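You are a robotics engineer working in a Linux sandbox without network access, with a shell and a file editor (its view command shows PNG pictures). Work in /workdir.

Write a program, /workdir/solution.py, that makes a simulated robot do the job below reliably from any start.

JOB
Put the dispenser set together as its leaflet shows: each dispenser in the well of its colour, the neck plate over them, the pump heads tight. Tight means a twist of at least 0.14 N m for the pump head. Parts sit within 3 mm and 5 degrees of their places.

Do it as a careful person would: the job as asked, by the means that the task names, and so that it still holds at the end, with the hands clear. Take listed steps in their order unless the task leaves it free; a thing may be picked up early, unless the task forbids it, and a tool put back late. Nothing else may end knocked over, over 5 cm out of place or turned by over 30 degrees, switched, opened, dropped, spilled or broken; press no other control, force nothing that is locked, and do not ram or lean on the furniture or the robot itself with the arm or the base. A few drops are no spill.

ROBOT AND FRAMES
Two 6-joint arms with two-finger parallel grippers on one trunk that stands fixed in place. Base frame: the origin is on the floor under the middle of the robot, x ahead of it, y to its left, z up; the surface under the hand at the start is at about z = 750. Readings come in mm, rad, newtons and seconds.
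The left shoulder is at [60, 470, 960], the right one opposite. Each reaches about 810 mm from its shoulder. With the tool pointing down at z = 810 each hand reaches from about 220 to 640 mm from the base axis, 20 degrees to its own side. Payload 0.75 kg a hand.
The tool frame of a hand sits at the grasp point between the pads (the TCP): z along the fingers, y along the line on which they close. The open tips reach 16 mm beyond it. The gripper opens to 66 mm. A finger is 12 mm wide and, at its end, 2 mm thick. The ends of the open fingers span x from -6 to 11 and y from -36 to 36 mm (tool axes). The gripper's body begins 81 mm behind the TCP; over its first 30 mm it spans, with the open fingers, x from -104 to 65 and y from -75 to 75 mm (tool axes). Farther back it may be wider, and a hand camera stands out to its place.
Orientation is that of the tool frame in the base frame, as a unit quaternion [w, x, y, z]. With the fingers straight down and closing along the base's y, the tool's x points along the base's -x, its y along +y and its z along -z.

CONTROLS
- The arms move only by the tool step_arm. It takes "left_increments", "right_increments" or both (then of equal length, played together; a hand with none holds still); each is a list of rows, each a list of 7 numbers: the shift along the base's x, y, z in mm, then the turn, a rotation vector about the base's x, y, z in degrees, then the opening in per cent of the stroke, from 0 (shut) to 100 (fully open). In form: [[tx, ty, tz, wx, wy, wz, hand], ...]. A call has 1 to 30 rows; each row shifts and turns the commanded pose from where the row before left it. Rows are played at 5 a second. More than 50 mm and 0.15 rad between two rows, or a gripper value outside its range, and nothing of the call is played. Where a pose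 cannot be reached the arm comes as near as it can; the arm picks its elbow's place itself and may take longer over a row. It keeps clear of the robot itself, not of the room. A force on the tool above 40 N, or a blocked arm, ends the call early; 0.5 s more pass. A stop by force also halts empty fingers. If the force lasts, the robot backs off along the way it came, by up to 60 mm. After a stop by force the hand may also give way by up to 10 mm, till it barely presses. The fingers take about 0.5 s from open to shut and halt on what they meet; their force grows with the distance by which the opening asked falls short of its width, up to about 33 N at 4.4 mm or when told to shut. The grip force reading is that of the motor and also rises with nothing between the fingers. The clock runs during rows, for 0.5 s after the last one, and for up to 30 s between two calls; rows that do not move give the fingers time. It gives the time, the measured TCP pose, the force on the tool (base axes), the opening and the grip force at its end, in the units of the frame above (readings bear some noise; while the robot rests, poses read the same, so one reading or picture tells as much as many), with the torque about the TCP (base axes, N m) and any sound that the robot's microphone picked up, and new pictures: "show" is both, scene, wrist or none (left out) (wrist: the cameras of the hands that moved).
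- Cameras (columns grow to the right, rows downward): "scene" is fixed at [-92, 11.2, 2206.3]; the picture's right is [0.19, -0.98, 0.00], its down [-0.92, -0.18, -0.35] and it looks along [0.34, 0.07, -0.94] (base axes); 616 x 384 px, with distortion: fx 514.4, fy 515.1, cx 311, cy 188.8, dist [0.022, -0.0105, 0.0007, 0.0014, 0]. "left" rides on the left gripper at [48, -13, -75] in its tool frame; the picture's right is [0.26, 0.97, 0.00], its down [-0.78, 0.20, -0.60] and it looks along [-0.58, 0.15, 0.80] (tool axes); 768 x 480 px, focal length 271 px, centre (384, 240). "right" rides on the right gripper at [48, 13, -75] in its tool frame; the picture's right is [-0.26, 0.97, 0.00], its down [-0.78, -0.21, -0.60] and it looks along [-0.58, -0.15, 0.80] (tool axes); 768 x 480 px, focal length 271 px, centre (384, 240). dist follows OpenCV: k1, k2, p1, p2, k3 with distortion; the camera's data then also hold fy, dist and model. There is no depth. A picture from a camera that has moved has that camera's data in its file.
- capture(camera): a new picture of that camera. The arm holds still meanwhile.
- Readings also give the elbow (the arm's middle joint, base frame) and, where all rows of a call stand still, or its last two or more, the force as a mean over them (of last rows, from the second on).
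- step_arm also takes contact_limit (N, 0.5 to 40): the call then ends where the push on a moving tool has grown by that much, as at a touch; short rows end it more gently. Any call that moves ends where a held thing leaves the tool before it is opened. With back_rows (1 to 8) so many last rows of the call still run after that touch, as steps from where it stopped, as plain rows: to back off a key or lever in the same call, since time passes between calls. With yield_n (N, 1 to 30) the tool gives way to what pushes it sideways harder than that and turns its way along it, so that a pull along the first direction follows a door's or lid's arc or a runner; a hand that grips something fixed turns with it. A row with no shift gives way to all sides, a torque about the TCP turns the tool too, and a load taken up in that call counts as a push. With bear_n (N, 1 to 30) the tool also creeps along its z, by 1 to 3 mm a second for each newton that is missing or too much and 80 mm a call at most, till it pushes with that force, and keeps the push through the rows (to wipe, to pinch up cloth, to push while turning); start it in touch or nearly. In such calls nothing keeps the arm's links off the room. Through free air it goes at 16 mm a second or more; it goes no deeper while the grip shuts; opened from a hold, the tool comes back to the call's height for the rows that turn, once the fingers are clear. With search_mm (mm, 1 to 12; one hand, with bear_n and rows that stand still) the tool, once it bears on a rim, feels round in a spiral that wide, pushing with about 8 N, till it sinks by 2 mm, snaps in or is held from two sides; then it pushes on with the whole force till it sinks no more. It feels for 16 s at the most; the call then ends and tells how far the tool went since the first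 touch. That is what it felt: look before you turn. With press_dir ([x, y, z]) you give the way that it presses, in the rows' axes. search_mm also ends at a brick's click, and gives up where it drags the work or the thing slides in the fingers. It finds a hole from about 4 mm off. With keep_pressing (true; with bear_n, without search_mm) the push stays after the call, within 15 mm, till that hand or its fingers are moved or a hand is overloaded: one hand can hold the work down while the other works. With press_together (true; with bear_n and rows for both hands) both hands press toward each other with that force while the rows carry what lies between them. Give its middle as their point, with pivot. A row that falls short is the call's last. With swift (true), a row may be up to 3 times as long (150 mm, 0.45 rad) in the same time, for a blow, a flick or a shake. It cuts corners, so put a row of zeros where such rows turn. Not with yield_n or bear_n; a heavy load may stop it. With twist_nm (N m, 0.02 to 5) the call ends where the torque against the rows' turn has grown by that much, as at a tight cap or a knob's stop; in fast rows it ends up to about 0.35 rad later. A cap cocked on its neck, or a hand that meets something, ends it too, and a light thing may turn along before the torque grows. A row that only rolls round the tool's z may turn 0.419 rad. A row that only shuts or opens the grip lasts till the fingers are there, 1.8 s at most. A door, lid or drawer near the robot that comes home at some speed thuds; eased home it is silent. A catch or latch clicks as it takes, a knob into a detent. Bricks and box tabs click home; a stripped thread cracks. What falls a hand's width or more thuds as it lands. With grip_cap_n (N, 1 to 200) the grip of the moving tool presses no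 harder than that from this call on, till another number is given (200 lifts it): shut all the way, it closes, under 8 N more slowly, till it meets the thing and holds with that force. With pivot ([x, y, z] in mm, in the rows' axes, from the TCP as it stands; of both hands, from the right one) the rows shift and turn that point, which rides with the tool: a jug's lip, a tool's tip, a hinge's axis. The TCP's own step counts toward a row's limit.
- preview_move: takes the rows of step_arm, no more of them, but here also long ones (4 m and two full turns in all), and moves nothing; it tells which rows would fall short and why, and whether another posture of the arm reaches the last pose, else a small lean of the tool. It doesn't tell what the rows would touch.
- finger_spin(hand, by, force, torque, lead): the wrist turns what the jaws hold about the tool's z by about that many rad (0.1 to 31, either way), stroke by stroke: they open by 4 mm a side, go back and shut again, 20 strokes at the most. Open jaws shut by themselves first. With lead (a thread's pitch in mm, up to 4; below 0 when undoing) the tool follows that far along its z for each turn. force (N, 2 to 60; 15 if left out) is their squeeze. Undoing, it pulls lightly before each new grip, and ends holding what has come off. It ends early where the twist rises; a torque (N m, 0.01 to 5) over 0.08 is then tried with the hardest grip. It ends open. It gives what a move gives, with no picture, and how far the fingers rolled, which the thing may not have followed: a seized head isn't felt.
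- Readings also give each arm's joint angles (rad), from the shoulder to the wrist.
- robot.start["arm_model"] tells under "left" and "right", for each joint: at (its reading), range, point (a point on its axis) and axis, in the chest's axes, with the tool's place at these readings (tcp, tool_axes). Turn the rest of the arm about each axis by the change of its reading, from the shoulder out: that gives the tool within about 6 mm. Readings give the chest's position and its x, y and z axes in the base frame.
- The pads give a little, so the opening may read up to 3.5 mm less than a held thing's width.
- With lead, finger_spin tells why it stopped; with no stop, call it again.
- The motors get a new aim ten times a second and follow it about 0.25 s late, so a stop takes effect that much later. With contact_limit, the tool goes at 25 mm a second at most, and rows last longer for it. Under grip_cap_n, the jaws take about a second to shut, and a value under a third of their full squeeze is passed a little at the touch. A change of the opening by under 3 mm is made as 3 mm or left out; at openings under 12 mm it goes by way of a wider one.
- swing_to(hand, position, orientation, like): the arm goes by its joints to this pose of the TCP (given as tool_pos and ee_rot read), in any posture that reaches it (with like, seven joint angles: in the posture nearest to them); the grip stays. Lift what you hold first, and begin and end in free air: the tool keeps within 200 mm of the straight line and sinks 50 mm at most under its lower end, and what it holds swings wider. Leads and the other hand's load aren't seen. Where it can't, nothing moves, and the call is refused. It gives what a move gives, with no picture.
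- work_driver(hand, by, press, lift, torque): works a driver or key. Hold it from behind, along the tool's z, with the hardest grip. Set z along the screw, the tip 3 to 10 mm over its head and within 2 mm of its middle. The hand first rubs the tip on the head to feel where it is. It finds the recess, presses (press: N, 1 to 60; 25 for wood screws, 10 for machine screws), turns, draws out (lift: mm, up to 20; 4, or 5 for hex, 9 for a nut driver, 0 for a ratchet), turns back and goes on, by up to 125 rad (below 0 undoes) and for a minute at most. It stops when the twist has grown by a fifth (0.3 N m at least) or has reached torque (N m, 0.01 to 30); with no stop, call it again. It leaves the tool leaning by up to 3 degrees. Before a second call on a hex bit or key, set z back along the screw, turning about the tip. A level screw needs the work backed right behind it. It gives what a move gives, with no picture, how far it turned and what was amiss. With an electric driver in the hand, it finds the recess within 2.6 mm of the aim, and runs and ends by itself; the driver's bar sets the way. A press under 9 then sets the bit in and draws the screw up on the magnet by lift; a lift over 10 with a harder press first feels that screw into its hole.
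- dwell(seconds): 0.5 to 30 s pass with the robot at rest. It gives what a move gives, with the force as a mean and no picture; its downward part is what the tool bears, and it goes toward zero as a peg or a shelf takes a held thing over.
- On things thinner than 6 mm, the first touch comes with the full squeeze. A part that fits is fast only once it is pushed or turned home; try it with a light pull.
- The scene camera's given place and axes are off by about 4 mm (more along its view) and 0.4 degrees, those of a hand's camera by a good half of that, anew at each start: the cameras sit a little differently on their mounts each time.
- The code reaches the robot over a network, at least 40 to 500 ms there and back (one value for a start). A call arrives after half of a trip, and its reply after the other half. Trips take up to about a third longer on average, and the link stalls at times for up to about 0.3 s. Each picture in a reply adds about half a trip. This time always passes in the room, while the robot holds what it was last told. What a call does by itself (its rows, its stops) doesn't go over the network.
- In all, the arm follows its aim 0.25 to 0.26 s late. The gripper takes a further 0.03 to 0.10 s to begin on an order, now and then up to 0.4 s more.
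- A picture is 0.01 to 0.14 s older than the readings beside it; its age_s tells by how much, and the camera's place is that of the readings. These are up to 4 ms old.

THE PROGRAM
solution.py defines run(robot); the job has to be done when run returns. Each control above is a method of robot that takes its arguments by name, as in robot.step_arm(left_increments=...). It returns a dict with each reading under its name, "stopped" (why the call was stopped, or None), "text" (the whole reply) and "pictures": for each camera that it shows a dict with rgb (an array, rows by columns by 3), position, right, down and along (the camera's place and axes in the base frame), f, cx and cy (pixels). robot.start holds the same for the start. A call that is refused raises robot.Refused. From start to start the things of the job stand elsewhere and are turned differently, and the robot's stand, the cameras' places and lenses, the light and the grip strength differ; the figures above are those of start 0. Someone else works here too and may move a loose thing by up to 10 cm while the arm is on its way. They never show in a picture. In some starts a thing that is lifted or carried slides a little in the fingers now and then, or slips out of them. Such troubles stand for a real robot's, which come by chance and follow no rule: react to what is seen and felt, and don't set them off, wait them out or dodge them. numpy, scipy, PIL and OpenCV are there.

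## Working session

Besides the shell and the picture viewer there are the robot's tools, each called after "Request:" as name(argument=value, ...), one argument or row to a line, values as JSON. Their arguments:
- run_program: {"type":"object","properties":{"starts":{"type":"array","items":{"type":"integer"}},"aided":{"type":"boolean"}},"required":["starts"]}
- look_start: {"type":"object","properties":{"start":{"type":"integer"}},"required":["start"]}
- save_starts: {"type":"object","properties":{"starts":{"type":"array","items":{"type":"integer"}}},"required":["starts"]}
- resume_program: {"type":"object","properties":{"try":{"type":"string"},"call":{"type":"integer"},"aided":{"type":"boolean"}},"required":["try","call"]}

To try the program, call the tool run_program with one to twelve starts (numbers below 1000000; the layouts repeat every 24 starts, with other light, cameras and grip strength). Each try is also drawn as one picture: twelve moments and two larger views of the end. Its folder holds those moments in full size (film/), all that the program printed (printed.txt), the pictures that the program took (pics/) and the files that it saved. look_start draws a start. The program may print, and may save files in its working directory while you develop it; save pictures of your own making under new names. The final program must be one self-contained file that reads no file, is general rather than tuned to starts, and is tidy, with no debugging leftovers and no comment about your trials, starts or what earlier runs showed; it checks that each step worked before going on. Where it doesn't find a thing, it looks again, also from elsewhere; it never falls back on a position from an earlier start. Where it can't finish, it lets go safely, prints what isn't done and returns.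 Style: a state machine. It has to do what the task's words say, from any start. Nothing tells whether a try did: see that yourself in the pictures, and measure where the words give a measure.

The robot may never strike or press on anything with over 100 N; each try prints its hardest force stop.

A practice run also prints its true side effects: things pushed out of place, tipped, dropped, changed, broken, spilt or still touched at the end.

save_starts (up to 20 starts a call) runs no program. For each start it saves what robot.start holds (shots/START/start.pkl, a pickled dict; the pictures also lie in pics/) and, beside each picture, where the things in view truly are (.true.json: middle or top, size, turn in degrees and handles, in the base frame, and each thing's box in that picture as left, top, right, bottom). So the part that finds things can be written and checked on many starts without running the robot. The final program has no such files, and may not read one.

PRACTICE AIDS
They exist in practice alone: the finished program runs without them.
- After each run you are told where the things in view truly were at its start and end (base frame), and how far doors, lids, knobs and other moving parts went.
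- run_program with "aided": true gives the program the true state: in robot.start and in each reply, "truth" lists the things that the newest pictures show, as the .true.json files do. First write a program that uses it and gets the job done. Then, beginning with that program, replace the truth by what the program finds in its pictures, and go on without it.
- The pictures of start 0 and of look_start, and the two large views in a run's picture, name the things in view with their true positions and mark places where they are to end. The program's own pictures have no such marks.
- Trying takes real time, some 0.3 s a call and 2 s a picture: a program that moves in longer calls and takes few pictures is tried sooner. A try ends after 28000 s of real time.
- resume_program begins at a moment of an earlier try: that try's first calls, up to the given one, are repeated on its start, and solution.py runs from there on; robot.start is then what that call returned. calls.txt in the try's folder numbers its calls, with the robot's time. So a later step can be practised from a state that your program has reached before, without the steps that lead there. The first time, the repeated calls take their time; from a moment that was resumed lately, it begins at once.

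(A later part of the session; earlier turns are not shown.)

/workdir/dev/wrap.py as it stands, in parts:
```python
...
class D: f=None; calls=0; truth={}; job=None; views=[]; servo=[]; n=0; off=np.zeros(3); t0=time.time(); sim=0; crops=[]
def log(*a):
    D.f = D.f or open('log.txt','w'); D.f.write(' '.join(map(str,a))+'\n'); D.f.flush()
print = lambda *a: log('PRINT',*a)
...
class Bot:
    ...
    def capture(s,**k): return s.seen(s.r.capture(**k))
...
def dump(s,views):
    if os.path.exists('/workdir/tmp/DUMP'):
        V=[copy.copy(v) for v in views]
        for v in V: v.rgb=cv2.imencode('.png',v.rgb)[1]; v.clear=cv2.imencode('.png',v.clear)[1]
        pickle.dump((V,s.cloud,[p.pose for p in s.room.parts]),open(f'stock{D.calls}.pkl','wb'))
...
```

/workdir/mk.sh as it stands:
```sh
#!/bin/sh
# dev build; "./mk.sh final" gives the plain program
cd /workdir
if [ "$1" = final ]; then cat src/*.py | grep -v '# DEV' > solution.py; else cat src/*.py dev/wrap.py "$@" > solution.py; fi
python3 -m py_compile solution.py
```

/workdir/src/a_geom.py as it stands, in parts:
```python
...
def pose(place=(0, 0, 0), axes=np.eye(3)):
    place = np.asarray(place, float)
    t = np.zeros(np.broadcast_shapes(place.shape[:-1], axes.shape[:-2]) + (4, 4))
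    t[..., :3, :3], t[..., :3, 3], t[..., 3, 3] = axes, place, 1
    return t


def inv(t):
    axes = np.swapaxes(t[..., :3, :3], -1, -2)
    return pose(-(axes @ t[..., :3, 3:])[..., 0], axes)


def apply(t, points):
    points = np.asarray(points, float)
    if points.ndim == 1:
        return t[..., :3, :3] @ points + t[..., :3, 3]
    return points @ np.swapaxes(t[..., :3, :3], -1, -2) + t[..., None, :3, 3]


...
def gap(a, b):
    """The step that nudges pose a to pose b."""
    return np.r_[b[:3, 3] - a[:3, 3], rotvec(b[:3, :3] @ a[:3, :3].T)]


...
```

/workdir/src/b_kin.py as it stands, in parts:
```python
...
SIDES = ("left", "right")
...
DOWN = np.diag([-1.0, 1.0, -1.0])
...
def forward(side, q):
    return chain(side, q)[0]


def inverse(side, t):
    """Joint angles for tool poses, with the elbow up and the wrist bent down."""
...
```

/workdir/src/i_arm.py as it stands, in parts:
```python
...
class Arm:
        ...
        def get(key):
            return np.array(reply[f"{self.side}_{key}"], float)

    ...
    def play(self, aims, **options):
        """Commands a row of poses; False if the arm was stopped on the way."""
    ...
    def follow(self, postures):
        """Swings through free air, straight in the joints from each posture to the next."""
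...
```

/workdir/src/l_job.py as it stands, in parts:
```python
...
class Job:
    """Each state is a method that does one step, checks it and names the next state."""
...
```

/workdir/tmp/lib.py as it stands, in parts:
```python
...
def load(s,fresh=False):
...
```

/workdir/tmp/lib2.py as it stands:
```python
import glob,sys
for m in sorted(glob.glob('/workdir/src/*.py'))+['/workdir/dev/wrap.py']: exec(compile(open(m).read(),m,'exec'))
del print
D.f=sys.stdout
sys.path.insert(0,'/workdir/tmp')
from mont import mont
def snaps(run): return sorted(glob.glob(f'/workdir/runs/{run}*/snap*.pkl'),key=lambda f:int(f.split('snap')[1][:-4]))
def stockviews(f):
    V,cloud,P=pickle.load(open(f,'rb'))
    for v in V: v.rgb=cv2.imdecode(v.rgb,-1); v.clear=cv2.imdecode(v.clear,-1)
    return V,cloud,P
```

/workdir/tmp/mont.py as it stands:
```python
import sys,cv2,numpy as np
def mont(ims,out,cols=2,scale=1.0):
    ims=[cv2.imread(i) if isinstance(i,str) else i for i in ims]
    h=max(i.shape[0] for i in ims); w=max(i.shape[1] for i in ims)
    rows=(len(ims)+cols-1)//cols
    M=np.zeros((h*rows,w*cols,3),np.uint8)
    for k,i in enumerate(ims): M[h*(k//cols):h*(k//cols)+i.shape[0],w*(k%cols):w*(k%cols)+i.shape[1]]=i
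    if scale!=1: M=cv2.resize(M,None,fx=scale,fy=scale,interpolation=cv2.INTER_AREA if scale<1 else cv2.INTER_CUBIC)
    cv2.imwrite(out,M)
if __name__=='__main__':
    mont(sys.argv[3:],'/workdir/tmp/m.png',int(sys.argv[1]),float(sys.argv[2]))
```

```bash
cd /workdir && cat runs/024_start25/log.txt; python3 -c "
import pickle,numpy as np
np.set_printoptions(precision=1,suppress=True,linewidth=200)
for s in (25,):
  o=pickle.load(open(f'runs/024_start{s}/e1.pkl','rb'))
  q0=o[0][4]
  for sd,tag,t,a,q,F in o: print(sd[0],tag,t,np.round((a-q)*1e3).astype(int),(q-q0)*1e3,np.round(F).astype(int))
"
```

```text
  STOP 37 None time_s: 40.4 | left_tool_pos: [446.7, 113.8, 1061.0] | left_ee_rot: [0.003, -0.002, 1.0, 0.003] | left_contact_force: [-1.4, 0.1, -0.4] | left_ft_torque: [-0.03, -0.07, -0.02] | left_opening: 66.0 | left_gripper_force: 0.1 | left_joint angles: [0.747, 0.848, 0.0, 0.211, -0.
Traceback (most recent call last):
  File "solution.py", line 1964, in run
    go(-np.ones(6)*.06,'big'); go(0,'rest'); go(0,'rest');go(0,'rest',10)
    ~~^^^^^^^^^^^^^^^^^^^^^^^
  File "solution.py", line 1959, in go
    arm.play([forward(sd,inverse(sd,arm.aim)+d)]*rows); out.append((sd,tag,D.sim,inverse(sd,arm.aim),inverse(sd,arm.read),arm.force))
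    ~~~~~~~~^^^^^^^^^^^^^^^^^^^^^^^^^^^^^^^^^^^^^^^^^^
  File "solution.py", line 1879, in g
    r=f(self,*a,**k)
  File "solution.py", line 1097, in play
    reply = self.robot.step_arm(**{self.side + "_increments": np.array(rows).tolist()}, **options)
  File "solution.py", line 1873, in step_arm
    def step_arm(s,**k): return s.seen(s.r.step_arm(**k))
                                       ~~~~~~~~~~~~^^^^^
Refused: row 1 steps farther than a row can; nothing moved

l rest 3.6 [  0  15 -31  -7  13  -1] [0. 0. 0. 0. 0. 0.] [-1  2  0]
l rest 4.5 [  0  15 -31  -7  13  -1] [0. 0. 0. 0. 0. 0.] [-1  2  0]
l rest 5.3 [  0  15 -31  -7  13  -1] [0. 0. 0. 0. 0. 0.] [-3  1  0]
l rest 6.1 [  0  15 -31  -7  13  -1] [0. 0. 0. 0. 0. 0.] [-2  2  0]
l st1 6.9 [  0  23 -65  -4  35   0] [  0.7  -4.3  35.8  -1.3 -21.6  -0.1] [ 1  0 -1]
l st1 7.7 [   2   38 -114   -7   66    0] [ -0.1 -16.5  86.3   2.1 -51.5   0.5] [ 6 -4  0]
l st1 8.6 [   3   32 -103   -5   57    1] [  0.4  -7.9  76.9   1.  -40.8   0.5] [ 1 -1  0]
l st1 9.4 [  2  11 -14  -2  10   4] [  1.8  16.7 -10.2  -1.    6.3  -0.7] [-2  2  0]
l st1 10.2 [  3 -27   8  -7   2   2] [  1.8  57.  -30.6   5.2  15.9   2.3] [ 2 -2 -2]
l st1 11.0 [   4   34 -107   -7   66    3] [  1.7  -0.3  85.1   6.2 -46.8   2. ] [ 5 -4  0]
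l st1 11.8 [  4  25 -50  -6  29   3] [ 2.7 11.5 29.9  6.2 -9.1  3.4] [0 0 1]
l st1 12.7 [  4  34 -81  -4  43   4] [  4.6   5.2  62.4   5.1 -22.5   2.7] [-4  3  0]
l st1 13.6 [  4  25 -61  -3  35   2] [  5.6  17.1  44.1   5.4 -13.3   5.8] [ 2 -2  0]
l st1 14.4 [  4  32 -89  -7  51   4] [  6.6  12.9  73.3  10.5 -28.7   4.8] [-2  2 -2]
l st1 15.3 [   4   38 -104   -6   57    7] [  6.7  10.3  89.5  10.8 -33.7   2.9] [-2  2 -1]
l st1 16.1 [  3  30 -61  -6  32   5] [ 9.2 21.4 48.8 11.1 -7.   6. ] [-3  4 -1]
l st1 17.0 [  2  44 -92  -3  49   5] [ 11.4  10.   81.1   9.7 -23.5   7.2] [-2  4 -1]
l st1 17.8 [  3  13 -68  -3  39   5] [ 11.1  44.2  58.5  10.9 -12.6   7.5] [ 4 -5  1]
l rest 18.6 [  4  31 -62  -7  34   4] [10.5 26.4 52.2 14.8 -7.1  8.9] [-3  3  0]
l rest 21.4 [  4  30 -59  -7  32   4] [10.7 27.3 49.8 14.8 -5.5  9.1] [-2  3  0]
l rest 28.0 [  4  30 -59  -7  32   4] [10.7 27.3 49.8 14.8 -5.5  9.1] [-3  3  0]
l st-1 28.8 [  2  19 -42  -7  22   5] [11.4 35.2 31.  13.2  4.   7.2] [-3  2 -1]
l st-1 29.6 [  1  19 -82  -6  47   3] [ 11.1  32.6  69.6  11.9 -22.    7.9] [ 5 -4  1]
l st-1 30.5 [  0  13 -47  -7  18   4] [11.1 35.7 33.3 11.8  5.6  6.3] [-1  1 -1]
l st-1 31.3 [  1  18 -67  -9  34   2] [  9.3  27.6  51.1  12.9 -11.3   6.8] [ 0  2 -2]
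l st-1 32.1 [ -1  11 -69  -6  36   5] [  9.8  31.2  52.3   8.  -14.5   3. ] [ 3 -2 -2]
l st-1 33.0 [ -1   5 -50  -6  25   4] [ 9.5 34.  31.   7.7 -4.4  2.8] [-2  0 -2]
l st-1 33.8 [  0  18 -43  -8  24   1] [ 7.5 18.  22.7  8.2 -4.2  5.2] [-2  2 -1]
l st-1 34.8 [ -1  16 -41  -9  21   0] [ 7.2 16.9 19.3  8.  -2.5  4.9] [-1  1 -1]
l st-1 35.6 [ -3 -17   8  -8  -3  -3] [  7.8  47.5 -30.6   6.9  21.    7.2] [-1  0  0]
l st-1 36.4 [  0  -4 -33  -9  21   2] [ 3.7 31.1  8.1  6.3 -4.1  0.5] [ 1  0 -1]
l st-1 37.2 [  0 -32   5  -9  -3   0] [  3.3  56.7 -30.6   5.3  19.    1.8] [ 3 -2 -1]
l st-1 38.0 [ -2  20 -81  -9  44   0] [  3.7   1.3  53.2   4.2 -29.2   1.4] [-1  0 -2]
l st-1 38.8 [-1 -2  2 -9  1  0] [  2.   20.2 -30.6   3.4  13.1  -0.2] [-2  1  0]
l st-1 39.6 [ -1  27 -54 -10  28  -1] [  1.1 -11.7  23.7   3.  -15.    0.4] [-1  0  0]
l st-1 40.4 [0 0 0 0 0 0] [  0.  -12.8  25.9   3.  -16.1  -0.6] [-1  0  0]
l st-1 41.2 [-1 -2  3 -1 -1  1] [  0.1 -13.8  21.1   2.8 -15.9  -2.7] [-1  1  0]
l st-1 42.1 [  0 -29  54  -2 -27   2] [ -1.7  10.3 -30.6   2.8   8.9  -4.2] [0 0 0]
l st-1 42.9 [  0 -12  12  -1  -7   1] [ -2.9  -9.8   9.4   1.1 -12.3  -4.4] [0 0 0]
l st-1 43.7 [ -1 -15  10  -2  -7   0] [ -3.1 -10.2  10.1   1.1 -12.7  -4.7] [-1  1  1]
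l st-1 44.5 [  1  -4 -10  -4   6  -1] [ -5.7 -24.2  28.7   2.3 -27.1  -4.7] [0 2 0]
l rest 45.3 [  1  -4 -10  -4   6  -1] [ -5.7 -24.2  28.7   2.3 -27.1  -4.7] [0 1 0]
l rest 48.0 [  1  -4 -10  -4   6  -1] [ -5.7 -24.2  28.7   2.3 -27.1  -4.7] [0 2 1]
l rest 54.6 [  1  -4 -10  -4   6  -1] [ -5.7 -24.2  28.7   2.3 -27.1  -4.7] [-1  0  1]
l st1 55.4 [  2 -29  51  -3 -24  -2] [ -5.9   4.4 -30.6   2.4   3.5  -2.6] [0 0 0]
l st1 56.2 [ 3 -8 16 -2 -8 -1] [ -6.1 -13.9   5.3   2.4 -11.3  -2.9] [0 0 1]
l st1 57.0 [  4 -35  54   0 -26   0] [ -5.8  16.  -30.6   1.4   7.5  -3.1] [ 0  0 -1]
l st1 57.9 [  4  13 -20   1  17   3] [ -5.  -28.6  44.    0.8 -33.8  -4.7] [1 0 2]
l st1 58.7 [  3 -30   9   2  -1   4] [ -2.5  17.5  16.9   0.7 -14.6  -4.3] [-2  2 -4]
l st1 59.5 [  3 -20  18   4  -9   4] [-1.8 10.6  9.9  0.5 -6.4 -3.6] [ 0  0 -1]
l st1 60.3 [ 1 -1 -8  6 -1  3] [  1.2  -5.7  36.9  -0.9 -12.7  -1.3] [ 4 -4  4]
l st1 61.2 [  1  -7 -18   6  -6   5] [ 1.8  3.3 48.   0.2 -7.4 -2.3] [ 8 -7  8]
l st1 62.5 [  2  -7 -33   3  -1   3] [  2.3   6.6  65.    4.1 -10.9  -0. ] [11 -9  9]
l st1 63.3 [  3 -57  64   3 -33   4] [  2.   59.5 -30.6   5.5  21.8   0.7] [-1  2 -5]
l st1 64.2 [  2 -18   8   2 -13   2] [ 4.2 22.8 26.7  7.2  2.6  3.4] [ 1 -1  2]
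l st1 65.0 [  2 -15  -9   4 -11   2] [ 5.5 23.  45.5  6.5  2.   4.3] [ 11 -11   9]
l st1 65.9 [  3 -15  -8   3 -11   4] [ 5.5 25.9 45.9  8.2  2.9  3. ] [ 12 -12  11]
l st1 66.9 [  3 -25 -13   3 -16   5] [ 5.5 38.9 52.3  9.4  8.9  3.5] [ 11 -11   8]
l st1 67.7 [  4 -18 -21   5  -8   6] [ 6.2 34.9 61.9  7.8  2.   3.3] [ 12 -12   8]
l st1 68.5 [  4 -16  -8   4   1   3] [ 7.1 36.6 50.9 10.3 -5.8  7.4] [ 4 -4  2]
l st1 69.3 [  4 -21   6   1  -7   2] [ 7.6 43.7 37.6 13.8  3.   9.6] [ 0 -1 -1]
l st1 70.4 [  4 -13 -14   3 -10   2] [ 8.6 39.3 59.3 13.4  7.1 10.2] [ 12 -11   9]
l st1 71.2 [  5 -17  -6   3   7   0] [ 9.2 46.6 52.6 14.2 -9.3 13.1] [-2  2 -4]
l st1 72.0 [  3  -9 -13   4  -7   0] [12.  41.1 61.3 14.   6.  13.9] [10 -9  8]
l rest 72.8 [  3  -7 -17   4  -5   0] [12.1 39.  65.5 14.   3.9 14. ] [10 -9  7]
l rest 75.5 [  3  -7 -17   4  -5   0] [12.1 39.  65.5 14.   3.9 14. ] [10 -9  7]
l rest 82.1 [  3  -7 -17   4  -5   0] [12.1 39.  65.5 14.   3.9 14. ] [ 9 -9  8]
```

```bash
cd /workdir && cat > tmp/e1.py <<'EOF'
def run(robot):
    bot=Bot(robot); job=D.job=Job(bot); out=[]; last={}
    _s=bot.seen
    def seen(r): last.clear(); last.update(r); return _s(r)
    bot.seen=seen
    try:
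      for arm,P in ((job.arms[0],(430,120,950)),(job.arms[1],(330,-280,950))):
        sd=arm.side
        q0=inverse(sd,pose(P,DOWN)); arm.follow([q0])
        def go(d,tag,rows=1,**k):
            q=inverse(sd,arm.aim)
            arm.play([forward(sd,q+d*(i+1)/rows) for i in range(rows)],**k); out.append((sd,tag,D.sim,inverse(sd,arm.aim),arm.read,arm.force,np.array(last[sd+'_joint angles']),{k:v for k,v in last['pictures'].get(sd,{}).items() if k!='rgb'}))
        for k in range(3): go(0,'rest')
        for s,n in ((1,8),(-1,20),(1,20)):
            for k in range(n): go(s*np.array([1,3,1.5,1,1,1])*1e-3,'st%d'%s,**({'show':'wrist'} if k>13 else {}))
            go(0,'rest'); go(0,'rest',10); go(0,'rest',30)
        go(-np.ones(6)*.06,'big',4); go(0,'rest'); go(0,'rest');go(0,'rest',10)
        go(-np.ones(6)*.01,'big'); go(0,'rest'); go(0,'rest');go(0,'rest',10)
      r=robot.capture(camera='left'); log(list(r.keys()),r['text'])
    except Exception: log(traceback.format_exc())
    pickle.dump(out,open('e1.pkl','wb'))
EOF
./mk.sh tmp/e1.py
```

```text
(no output)
```

Request:
run_program(
  starts=[29],
  aided=true,
)

```text
start 29: the program ran to its end; ended at 194 s after 139 calls; force stops 0; side effects: none; picture: runs/025_start29/film.png
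truly, at the start (base frame, mm): dispenser caddy middle [387.0, -34.0, 779.0], turned -103.0 degrees; shampoo dispenser middle [307.0, 115.0, 814.0], turned 89.0 degrees; shower gel dispenser middle [435.0, 108.0, 814.0], turned -132.0 degrees; body lotion dispenser middle [413.0, 207.0, 814.0], turned 162.0 degrees; neck plate middle [242.0, 18.0, 762.0], turned -90.0 degrees; pump head middle [285.0, -96.0, 770.0], turned -3.0 degrees; pump head middle [283.0, 14.0, 769.0], turned -5.0 degrees; pump head middle [436.0, -260.0, 767.0], turned 40.0 degrees; work board middle [352.0, 0.0, 785.0], turned -90.0 degrees; white box middle [612.0, -150.0, 825.0], turned -93.0 degrees; blue towel middle [337.0, -412.0, 771.0], its own corners [[343.0, -367.0, 753.0], [411.0, -479.0, 753.0], [342.0, -530.0, 758.0], [234.0, -327.0, 754.0]], 29% lying open
truly, at the end (base frame, mm): dispenser caddy middle [387.0, -34.0, 779.0], turned -103.0 degrees; shampoo dispenser middle [307.0, 115.0, 814.0], turned 89.0 degrees; shower gel dispenser middle [435.0, 108.0, 814.0], turned -132.0 degrees; body lotion dispenser middle [413.0, 207.0, 814.0], turned 162.0 degrees; neck plate middle [242.0, 18.0, 762.0], turned -90.0 degrees; pump head middle [285.0, -96.0, 770.0], turned -3.0 degrees; pump head middle [283.0, 14.0, 769.0], turned -5.0 degrees; pump head middle [436.0, -260.0, 767.0], turned 40.0 degrees; blue towel middle [337.0, -412.0, 771.0], its own corners [[343.0, -367.0, 753.0], [411.0, -479.0, 753.0], [342.0, -530.0, 758.0], [234.0, -327.0, 754.0]], 29% lying open; work board middle [352.0, 0.0, 785.0], turned -90.0 degrees; white box middle [612.0, -150.0, 825.0], turned -93.0 degrees; thick USB cable middle [720.0, 66.0, 759.0]; battery charger plug middle [789.0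, 49.0, 755.0], turned 100.0 degrees
```

```bash
cd /workdir && cat runs/025_start29/log.txt; cat > tmp/e1b.py <<'EOF'
exec(open('tmp/lib2.py').read())
o=pickle.load(open(f'runs/025_start29/e1.pkl','rb'))
for SD in SIDES:
  O=[x for x in o if x[0]==SD]
  J=np.array([np.delete(x[6],2) for x in O]); Q=np.array([inverse(SD,x[4]) for x in O]); off=(Q-J).mean(0); print(off*1e3,(Q-J).std(0)*1e3)
  E=np.array([gap(forward(SD,j+off),x[4]) for j,x in zip(J,O)]); print('pose vs joints',E.std(0)*[1,1,1,1e3,1e3,1e3])
  for (sd,tag,t,a,R,F,j,p),q in zip(O,J+off):
    if SD=='left': print(tag,np.round((a-q)*1e3).astype(int),np.round((q-J[0]-off)*1e3).astype(int),R[:3,3],np.round(F).astype(int),apply(inv(R),p['position']) if p else '')
EOF
python3 tmp/e1b.py
```

```text
['stopped', 'text', 'taken', 'truth', 'pictures'] taken
[-1525.     -0.4     1.1   -22.4    -1.2 -1525.1] [36.1  1.   1.7 37.7  1.3 38.6]
pose vs joints [18.2 19.   0.3 29.5 28.8  7. ]
rest [15  4 -4 17 -5 15] [0 0 0 0 0 0] [429.7 122.1 951.3] [-4  4  0] 
rest [15  4 -4 17 -5 15] [0 0 0 0 0 0] [429.7 122.1 951.3] [-6  4  0] 
rest [15  4 -4 17 -5 15] [0 0 0 0 0 0] [429.7 122.1 951.3] [-5  5  0] 
st1 [16  7 -5 18  6 16] [  0   0   3   0 -10   0] [430.8 121.4 950.3] [ 2 -2  1] 
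st1 [17 10 -8 19  7 17] [  0   0   7   0 -10   0] [430.1 121.7 949. ] [ 1 -1  3] 
st1 [18 10 -6 25  5 18] [ 0  3  7 -5 -7  0] [430.4 123.1 947.1] [-1  2  0] 
st1 [ 19  13 -11  24   9  19] [  0   3  13  -3 -10   0] [429.4 123.4 945.2] [0 0 1] 
st1 [ 22  16 -13  24  12  22] [ -2   3  17  -2 -12  -2] [429.4 124.5 944.1] [ 1 -2  3] 
st1 [ 23  12 -12  25   9  24] [-2 10 17 -2 -8 -3] [428.7 125.3 940.1] [-3  2  0] 
st1 [ 24  15 -13  31  10  25] [-2 10 20 -7 -8 -3] [429.1 126.2 939.4] [ 2 -1  2] 
st1 [ 26  16 -14  32  11  28] [-3 12 22 -7 -8 -5] [428.7 127.2 938.3] [ 1 -1  2] 
rest [ 26  16 -14  32  11  28] [-3 12 22 -7 -8 -5] [428.7 127.2 938.2] [ 1 -1  2] 
rest [ 26  16 -14  32  11  28] [-3 12 22 -7 -8 -5] [428.7 127.2 938.2] [ 2 -2  2] 
rest [ 26  16 -14  32  11  28] [-3 12 22 -7 -8 -5] [428.6 127.2 938.2] [0 0 2] 
st-1 [ 25  13 -15  31  10  27] [-3 12 22 -7 -8 -5] [428.7 127.2 938.2] [-1  1  1] 
st-1 [ 24  10 -17  30   2  26] [-3 12 22 -7 -1 -5] [428.2 128.1 938.3] [-6  6 -2] 
st-1 [ 23   7 -16  29   5  25] [-3 12 20 -7 -5 -5] [429.1 127.7 938.4] [-1  1  1] 
st-1 [ 22   4 -11  24   2  24] [-3 12 13 -3 -3 -5] [429.4 126.  940.7] [-5  4 -1] 
st-1 [ 21   1 -12  25   6  20] [-3 12 13 -5 -8 -2] [430.4 125.2 940.4] [ 3 -3  2] 
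st-1 [ 19  -2 -14  24   7  15] [ -2  12  13  -5 -10   2] [430.1 124.6 940.3] [1 0 0] 
st-1 [ 18  -5 -17  18   6  14] [ -2  12  15   0 -10   2] [429.1 123.7 940.1] [ 2 -2  0] 
st-1 [ 17  -8 -19  17   5  11] [ -2  12  15   0 -10   4] [429.1 123.8 940.1] [ 3 -1 -1] 
st-1 [ 14 -11 -18  16   4  10] [  0  12  13   0 -10   4] [429.  123.8 940.2] [ 0 -1 -2] 
st-1 [ 11 -11 -20  13   7   9] [  2   9  13   2 -14   4] [428.4 122.  941.8] [ 5 -4 -1] 
st-1 [  8 -12 -21  10   9   5] [  4   7  13   4 -17   7] [428.4 120.8 943. ] [ 3 -4 -1] 
st-1 [  6 -15 -17   9   5   2] [  5   7   7   4 -14   9] [428.5 119.5 945. ] [ 0  1 -3] 
st-1 [  5 -13 -16   8   4  -1] [  5   2   5   4 -14  11] [428.5 118.7 948.8] [ 5 -5  0] 
st-1 [  0 -16 -11   7  -1  -3] [  9   2  -2   4 -10  12] [428.2 117.  950.7] [ 0  0 -4] 
st-1 [ -1 -15 -12   5   5  -4] [  9  -2  -2   5 -17  12] [429.4 115.8 952.8] [ 7 -6  0] [ 47.9 -12.6 -75.6]
st-1 [ -2 -17 -14   4   6  -7] [  9  -3  -2   5 -19  14] [429.1 115.7 953.4] [ 5 -5  0] [ 47.8 -12.7 -75.7]
st-1 [ -5 -11 -17   3  10  -5] [ 11 -12   0   5 -24  11] [429.1 114.5 957.3] [ 7 -6  1] [ 47.8 -12.8 -75.6]
st-1 [ -9 -14 -19   2   7  -6] [ 14 -12   0   5 -22  11] [427.8 113.8 957.4] [ 1  0 -4] [ 47.9 -12.5 -75.3]
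st-1 [-10 -13 -20   1   8  -8] [ 14 -16   0   5 -24  12] [427.5 113.2 959. ] [ 4 -2  0] [ 47.8 -12.9 -75.5]
st-1 [-11 -16 -22   0   7  -9] [ 14 -16   0   5 -24  12] [427.4 113.1 959. ] [ 0 -1 -2] [ 47.8 -12.9 -75.5]
rest [-11 -16 -22   0   7  -9] [ 14 -16   0   5 -24  12] [427.4 113.1 959. ] [ 0  0 -3] 
rest [-11 -16 -22   0   7  -9] [ 14 -16   0   5 -24  12] [427.4 113.1 959. ] [ 1 -1 -3] 
rest [-11 -16 -22   0   7  -9] [ 14 -16   0   5 -24  12] [427.4 113.1 959.1] [ 0 -1 -3] 
st1 [-10 -13 -20   1   8  -8] [ 14 -16   0   5 -24  12] [427.4 113.1 959.1] [ 1 -2 -2] 
st1 [ -9 -10 -19   2   9  -7] [ 14 -16   0   5 -24  12] [427.4 113.1 959.1] [ 1  0 -2] 
st1 [ -8  -7 -17   3  10  -6] [ 14 -16   0   5 -24  12] [427.4 113.1 959.1] [-2  2 -2] 
st1 [ -7  -4 -16   4  13  -5] [ 14 -16   0   5 -26  12] [427.8 112.9 959.1] [-1  1 -1] 
st1 [ -6  -1 -14   5  12  -4] [ 14 -16   0   5 -24  12] [427.6 113.3 959.1] [ 3 -4  0] 
st1 [ -2   2 -13   4   6   2] [ 11 -16   0   7 -17   7] [427.7 114.9 959.1] [-4  4 -2] 
st1 [ -1   5 -11   5   7   3] [ 11 -16   0   7 -17   7] [427.7 114.9 959.1] [ 0 -1  2] 
st1 [  0   8 -15   9  12   2] [ 11 -16   5   4 -21   9] [428.1 115.9 957.5] [ 1 -1  0] 
st1 [  3  11 -13  12  11   5] [  9 -16   5   2 -19   7] [428.4 117.2 957.5] [-1  2  0] 
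st1 [  4  14 -12  13   8   9] [  9 -16   5   2 -15   4] [428.4 117.7 957.4] [0 0 1] 
st1 [  5  11 -12  14   6  10] [  9 -10   7   2 -12   4] [427.5 119.  954.2] [-5  4 -1] 
st1 [  8  13 -11  15   3  13] [ 7 -9  7  2 -8  2] [427.7 119.6 953.1] [-3  2  1] 
st1 [12 12 -9 16  6 14] [  4  -5   7   2 -10   2] [428.8 120.6 951.1] [-1  1  1] 
st1 [13 13 -8 22  7 15] [  4  -3   7  -3 -10   2] [429.4 121.3 950.4] [0 1 2] 
st1 [14  8 -9 22  5 16] [ 4  5 10 -2 -7  2] [428.1 122.1 945.5] [-3  2 -1] [ 47.5 -12.4 -75.8]
st1 [17 11 -8 23  4 21] [ 2  5 10 -2 -5 -2] [428.8 123.1 945.3] [0 0 2] [ 48.  -12.4 -75.6]
st1 [ 18  14 -13  27  10  22] [  2   5  17  -5 -10  -2] [428.8 124.1 943.5] [0 1 2] [ 47.9 -12.6 -75.1]
st1 [ 21  15 -15  28  11  24] [  0   7  20  -5 -10  -3] [428.4 125.3 941.7] [-1  1  2] [ 47.8 -12.4 -75.3]
st1 [ 24  18 -20  29  14  27] [ -2   7  27  -5 -12  -5] [428.1 126.3 939.3] [ 0 -2  2] [ 48.  -12.4 -75.5]
st1 [ 25  21 -23  30  15  28] [ -2   7  31  -5 -12  -5] [427.3 127.2 938.1] [ 2 -1  2] [ 47.9 -12.7 -75.3]
rest [ 25  18 -23  33  15  25] [ -2  10  31  -8 -12  -2] [427.9 127.8 936.6] [-2  2  0] 
rest [ 25  18 -23  33  15  25] [ -2  10  31  -8 -12  -2] [427.9 127.8 936.6] [-1  1  1] 
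rest [ 25  18 -23  33  15  25] [ -2  10  31  -8 -12  -2] [427.9 127.8 936.6] [-1  1  1] 
big [-90 -18 -18 -86  -1 -90] [ 53 -14 -34  51 -56  53] [417.3  83.3 969.4] [ 1 -1 -3] 
rest [-90 -18 -17 -86  -1 -90] [ 53 -14 -35  51 -56  53] [417.4  83.2 969.6] [ 0 -1 -2] 
rest [-90 -18 -17 -86  -1 -90] [ 53 -14 -35  51 -56  53] [417.4  83.2 969.6] [ 0 -1 -3] 
rest [-90 -18 -17 -86  -1 -90] [ 53 -14 -35  51 -56  53] [417.4  83.2 969.6] [ 0 -2 -3] 
big [-108  -19  -16 -106   -1 -114] [ 61 -23 -46  61 -66  67] [415.1  75.  978.5] [ 3 -2 -2] 
rest [-108  -18  -16 -106    1 -115] [ 61 -24 -46  61 -68  68] [415.2  74.8 979. ] [ 2 -2 -2] 
rest [-108  -18  -16 -106    1 -115] [ 61 -24 -46  61 -68  68] [415.2  74.8 979. ] [ 3 -2 -1] 
rest [-108  -18  -16 -106    1 -115] [ 61 -24 -46  61 -68  68] [415.2  74.8 979. ] [ 2 -2 -1] 
[ 0.1  0.1  0.5 -0.8 -0.9  1. ] [0.8 0.8 0.8 1.2 0.9 1.2]
pose vs joints [0.2 0.2 0.3 1.1 1.1 0.8]
```

```bash
cd /workdir && sed -i "s/if SD=='left': print(tag,\(.*\),np.round(F).astype(int).*/if SD=='right': print(tag,\1)/" tmp/e1b.py && python3 tmp/e1b.py | tail -72 | awk '!(/^rest/ && p==$0){print} {p=$0}'
```

```text
[-1525.     -0.4     1.1   -22.4    -1.2 -1525.1] [36.1  1.   1.7 37.7  1.3 38.6]
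pose vs joints [18.2 19.   0.3 29.5 28.8  7. ]
[ 0.1  0.1  0.5 -0.8 -0.9  1. ] [0.8 0.8 0.8 1.2 0.9 1.2]
pose vs joints [0.2 0.2 0.3 1.1 1.1 0.8]
rest [-1 -3  8 -4 -9  1] [0 0 0 0 0 0] [ 329.8 -278.2  950.9]
st1 [ 0  0  5 -3 -5  2] [ 0  0  4  0 -3  0] [ 329.3 -278.7  950.4]
st1 [ 1  3  5 -2 -4  3] [ 0  0  6  0 -3  0] [ 328.5 -279.1  949.6]
st1 [ 2  6  6 -8 -4  6] [ 0  0  6  7 -2 -2] [ 327.7 -278.5  949.8]
st1 [ 3  9  1 -7 -3  7] [ 0  0 13  7 -2 -2] [ 326.4 -279.3  948.1]
st1 [ 4 12  2 -6 -2  8] [ 0  0 13  7 -2 -2] [ 326.  -279.6  947.7]
st1 [ 5 13  3 -5 -1  9] [ 0  2 14  7 -2 -2] [ 325.8 -279.7  947. ]
st1 [ 2 16  4 -4 -2  1] [ 4  2 14  7  0  7] [ 325.  -279.1  946.3]
st1 [ 3 17  2 -3 -1  0] [ 4  4 18  7  0  9] [ 323.7 -279.9  945.3]
rest [ 3 15  2 -3 -1  0] [ 4  6 18  7  0  9] [ 323.7 -279.9  944.8]
st-1 [ 2 11  0 -4 -6 -1] [ 4  7 18  7  4  9] [ 322.8 -280.4  943.8]
st-1 [ 1  8 -1 -5 -8 -2] [ 4  7 18  7  5  9] [ 322.8 -280.4  943.7]
st-1 [ 0  5 -3 -6 -9 -3] [ 4  7 18  7  5  9] [ 322.8 -280.4  943.8]
st-1 [-1  2 -2 -7 -9 -4] [ 4  7 16  7  4  9] [ 323.4 -280.2  944.3]
st-1 [ -2  -1  -4  -8 -10  -5] [ 4  7 16  7  4  9] [ 323.5 -280.1  944.3]
st-1 [ -1  -4  -3  -9 -11  -2] [ 2  7 14  7  4  5] [ 324.5 -280.2  944.8]
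st-1 [ -2  -4  -5 -10 -12   4] [ 2  4 14  7  4 -2] [ 324.7 -280.2  946.2]
st-1 [  0  -3  -3 -11 -13   6] [-1  0 11  7  4 -5] [ 325.8 -280.4  947.9]
st-1 [ -1  -3  -5 -12 -12   4] [-1 -3 11  7  2 -4] [ 326.5 -280.1  949.2]
st-1 [ -2  -6  -4  -4 -11   3] [-1 -3  9 -2  0 -4] [ 327.9 -281.2  949.8]
st-1 [ -3  -5  -3  -5 -12   2] [-1 -7  6 -2  0 -4] [ 328.9 -280.5  952.2]
st-1 [ -4  -3  -4  -6 -11   1] [ -1 -12   6  -2  -2  -4] [ 329.3 -280.1  953.6]
st-1 [ -1  -4  -6  -7 -11   1] [ -5 -14   6  -2  -3  -5] [ 330.4 -280.6  954.6]
st-1 [  0  -2  -5  -8 -12   2] [ -7 -19   4  -2  -3  -7] [ 331.1 -281.1  956.2]
st-1 [-1 -3 -7 -9 -9  1] [ -7 -21   4  -2  -7  -7] [ 331.5 -280.9  957.1]
st-1 [  1  -6  -8 -10  -8   2] [-10 -21   4  -2  -9  -9] [ 332.7 -281.5  957.4]
st-1 [  4  -4  -8 -11  -9   4] [-14 -26   2  -2  -9 -12] [ 333.4 -282.2  959.2]
st-1 [  4  -7  -7  -6 -10   3] [-15 -26   0  -8  -9 -12] [ 335.4 -283.   960.2]
st-1 [ 3 -3 -9 -7 -4  2] [-15 -33   0  -8 -16 -12] [ 336.3 -282.4  962.4]
st-1 [ 2 -4 -9 -8 -5  1] [-15 -35  -1  -8 -16 -12] [ 336.5 -282.2  962.9]
rest [ 2 -4 -9 -8 -5  1] [-15 -35  -1  -8 -16 -12] [ 336.5 -282.2  962.9]
st1 [ 3 -1 -8 -7 -4  1] [-15 -35  -1  -8 -16 -11] [ 336.5 -282.2  963.4]
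st1 [ 4  3 -6 -6 -3  2] [-15 -36  -1  -8 -16 -11] [ 336.5 -282.2  963.7]
st1 [ 2  6 -5 -5 -2 -1] [-12 -36  -1  -8 -16  -7] [ 336.1 -281.3  963.8]
st1 [ 3  9 -3 -4 -1  0] [-12 -36  -1  -8 -16  -7] [ 336.1 -281.3  963.8]
st1 [ 4 12 -2 -8 -4 -1] [-12 -36  -1  -3 -12  -5] [ 334.7 -280.7  963.8]
st1 [ 1 15  0 -7 -3  0] [ -8 -36  -1  -3 -12  -5] [ 334.3 -280.1  963.5]
st1 [ 1 13  1 -6 -5  0] [ -7 -31  -1  -3  -9  -4] [ 333.3 -279.4  962.1]
st1 [-2 16  3 -5 -4 -3] [ -3 -31  -1  -3  -9   0] [ 332.7 -279.   962.1]
st1 [-1 16  4 -4 -3 -2] [ -3 -28  -1  -3  -9   0] [ 332.5 -278.8  960.5]
st1 [ 0 17  6 -3 -6 -1] [ -3 -26  -1  -3  -5   0] [ 332.1 -279.1  960.5]
st1 [ 1 18  7 -2 -5  0] [ -3 -24  -1  -3  -5   0] [ 331.9 -279.2  959.4]
st1 [ 2 19  6 -8 -4  3] [ -3 -22   2   4  -5  -2] [ 330.5 -278.6  958.2]
st1 [ 3 15  7 -7 -8  4] [ -3 -15   2   4   0  -2] [ 329.6 -279.4  955.5]
st1 [ 4 17  7 -6 -9  5] [ -3 -14   4   4   2  -2] [ 329.1 -279.6  954.6]
st1 [ 2 16  8 -5 -8  4] [  0 -10   4   4   2   0] [ 328.4 -278.8  953.5]
st1 [ 3 19  7 -4 -7  5] [  0 -10   7   4   2   0] [ 327.6 -279.7  952.7]
st1 [ 0 17  4 -3 -6  3] [ 4 -5 11  4  2  3] [ 326.  -279.4  950.1]
st1 [ 1 18  3 -7 -5  7] [ 4 -3 14  9  2  0] [ 324.7 -279.   948.8]
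st1 [ 2 21 -2 -8 -2  8] [ 4 -3 20 11  0  0] [ 323.  -280.   946.7]
st1 [ 3 21 -1 -7 -1  9] [ 4  0 21 11  0  0] [ 323.  -280.2  945.2]
rest [ 3 21 -1 -7 -1  9] [ 4  0 21 11  0  0] [ 322.8 -280.3  945.1]
rest [ 3 21 -1 -7 -1  9] [ 4  0 21 11  0  0] [ 322.8 -280.3  945. ]
big [ -4  -4 -13  -9  -5   1] [-49 -35 -27 -47 -56 -52] [ 359.8 -289.   971.5]
rest [ -3  -4 -11  -9  -5   3] [-50 -35 -29 -47 -56 -54] [ 360.6 -289.1  972.3]
big [  1  -6 -10 -14  -6   4] [-64 -43 -40 -52 -65 -65] [ 367.1 -291.3  978.7]
rest [  1  -6 -10 -14  -6   4] [-64 -43 -40 -52 -65 -65] [ 367.3 -291.3  978.8]
```

```bash
cd /workdir && awk '/== pick call 609/,/== look_again call 708/' runs/023_start29/log.txt | cut -c1-170; grep -A10 'stock doubt' runs/023_start29/log.txt | head -11
```

```text
== pick call 609 sim 1042.6 real 950 cpu 80
   fit refit pump head n2 q0.75 d[-0.2 -0.3 -1.1][-1.3 -0.  -0.7] err[-0.3  0.2 -0.8] tilt 89.9/90 z771.0
   glide r 6mm to [ 279.4 -142.8  866.9] calls 1 left 1.0 dF [0.  0.1 0.1] o38.0 #622
   glide r 46mm to [ 285.7 -133.5  821.9] calls 3 left 1.4 dF [2.1 0.  1.8] o38.0 #625
   glide r 1mm to [ 285.7 -133.5  821.9] calls 1 left 1.1 dF [-2.2 -0.8 -1.3] o38.0 #626
   fit confirm pump head n1 q0.72 d[-0.2 -0.3 -0.5][ 0.1 -0.  -0.1] err[-0.5 -0.1 -1.3] tilt 90.1/90 z771.0
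   fit refit pump head n3 q0.75 d[-0. -0.  0.][-0.1  0.   0. ] err[-0.3  0.1 -0.8] tilt 89.8/90 z771.0
   glide r 49mm to [ 282.  -116.1  775.2] calls 4 left 0.9 dF [ 0.  -0.8  3.4] o38.0 #631
== place call 632 sim 1090.5 real 992 cpu 81
   glide r 40mm to [ 281.8 -114.9  816. ] calls 3 left 2.2 dF [ 0.8  3.1 -6.3] o28.1 #635
   glide r 30mm to [ 282.2 -114.3  843.9] calls 2 left 1.4 dF [0.5 0.4 0.8] o28.1 #637
   fit measure_hold pump head n1 q0.74 d[ 0.  -0.   0.4][0.  0.  0.5] err[-1.2  0.1 -0.4] tilt 89.8/90 z839.0
  replan 3.0 right pump head merit 14 w28/28 from [283.  -94.1 841.4] tilt 21 to [401.1  22.6 863.4] tilt 70 at [-1.2  2.2 18.8]
   glide r 4mm to [398.5  22.7 973.2] calls 1 left 2.8 dF [ 0.2 -2.4 -0.5] o28.1 #641
   glide r 13mm to [398.5  22.7 958.2] calls 1 left 2.9 dF [-0.2  4.  -0.2] o28.1 #642
   glide r 3mm to [398.5  22.7 958.2] calls 2 left 1.5 dF [ 2.7  6.8 -0.8] o28.1 #644
   fit measure_hold pump head n2 q0.69 d[ 2.3 -0.3  0.6][0.1 0.6 0.4] err[0.4 0.3 1. ] tilt 0.3/0 z937.0
   glide r 6mm to [396.   23.  951.5] calls 9 left 3.1 dF [ 0.6  3.  -2.3] o28.1 #656
   fit measure_hold pump head n2 q0.68 d[-0.5 -0.  -0.5][ 0.1 -0.4  0. ] err[ 0.2 -0.   0.5] tilt 1.1/1 z929.0
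   glide r 4mm to [396.6  23.1 952.1] calls 6 left 0.9 dF [ 0.4 -3.5 -0.4] o28.1 #664
   fit measure_hold pump head n2 q0.67 d[-0.1  0.1  0.6][-0.   0.5  0.2] err[0.5 0.5 0.9] tilt 0.4/0 z933.0
   fit measure_hold pump head n2 q0.69 d[-0.1 -0.   0. ][-0.1  0.1  0.2] err[0.5 0.5 0.9] tilt 0.5/0 z933.0
   glide r 54mm to [396.6  23.  898.4] calls 7 left 0.9 dF [-2.4 -4.3  3.4] o27.9 #673
   fit measure_hold pump head n2 q0.70 d[-0.1  0.2 -0.6][-0.2 -0.8  0.5] err[-0.2 -0.2  0.7] tilt 1.5/1 z878.0
   glide r 2mm to [396.9  22.7 899.1] calls 9 left 4.7 dF [ 1.   3.8 -3.6] o27.9 #684
   fit measure_hold pump head n2 q0.69 d[-0.3 -0.1  0.1][-0.   0.3  0.1] err[-0.2 -0.5  0.3] tilt 1.0/1 z875.0
   glide r 5mm to [397.1  22.8 898.9] calls 2 left 0.9 dF [ 1.2  1.2 -0.6] o27.9 #688
   glide r 15mm to [397.1  22.8 883.4] calls 9 left 5.4 dF [-2.  -3.4 20.4] o27.9 #699
  STOP 700 None time_s: 1164.3 | left_tool_pos: [463.2, 93.2, 1032.6] | left_ee_rot: [-0.209, -0.524, 0.82, -0.096] | left_contact_force: [2.7, -1.8, 2.3] | left_mean for
   glide r 50mm to [350.6  28.3 904.9] calls 4 left 3.2 dF [ 2.5  7.4 -3.7] o39.9 #704
   glide r 15mm to [351.6  27.1 917.1] calls 1 left 1.6 dF [-1.2 -4.6  0.2] o39.9 #705
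   fit refit pump head n2 q0.48 d[-0.9 -0.3 -2.2][-7.3 -3.7  1.6] err[-0.8 -1.2 -9.8] tilt 8.7/9 z870.0
== look_again call 708 sim 1172.3 real 1115 cpu 83
  stock doubt 0.41 off [ 2.  -0.4  0.5] (np.float64(0.928306164415465), (0, 1, 2))
    work board [353.6  -0.6 757.3] err[-0.5 -0.  -1.2] tilt 0.2/0 z785.0
    caddy [389.  -34.4 779.5] err[0. 0. 0.] tilt 0.5/0 z779.0
    teal dispenser [308.6 114.6 814.4] err[-0.4  0.1 -0.1] tilt 0.1/0 z814.0
    orange dispenser [436.8 107.8 814.2] err[-0.3  0.2 -0.4] tilt 0.1/0 z814.0
    purple dispenser [414.5 206.7 814.3] err[-0.6  0.2 -0.2] tilt 0.1/0 z814.0
    neck plate [244.4  17.5 761.3] err[ 0.4 -0.  -1.3] tilt 0.6/0 z762.0
    pump head [ 438.6 -265.4  769.3] err[ 0.3 -0.5  2. ] tilt 101.2/99 z767.0
    pump head [281.6  14.8 771.9] err[ 0.   0.4 -0.4] tilt 85.6/85 z769.0
    pump head [283.2 -95.9 773.3] err[-0.   0.4  0.5] tilt 90.0/90 z770.0
== choose call 116 sim 316.2 real 268 cpu 48
```

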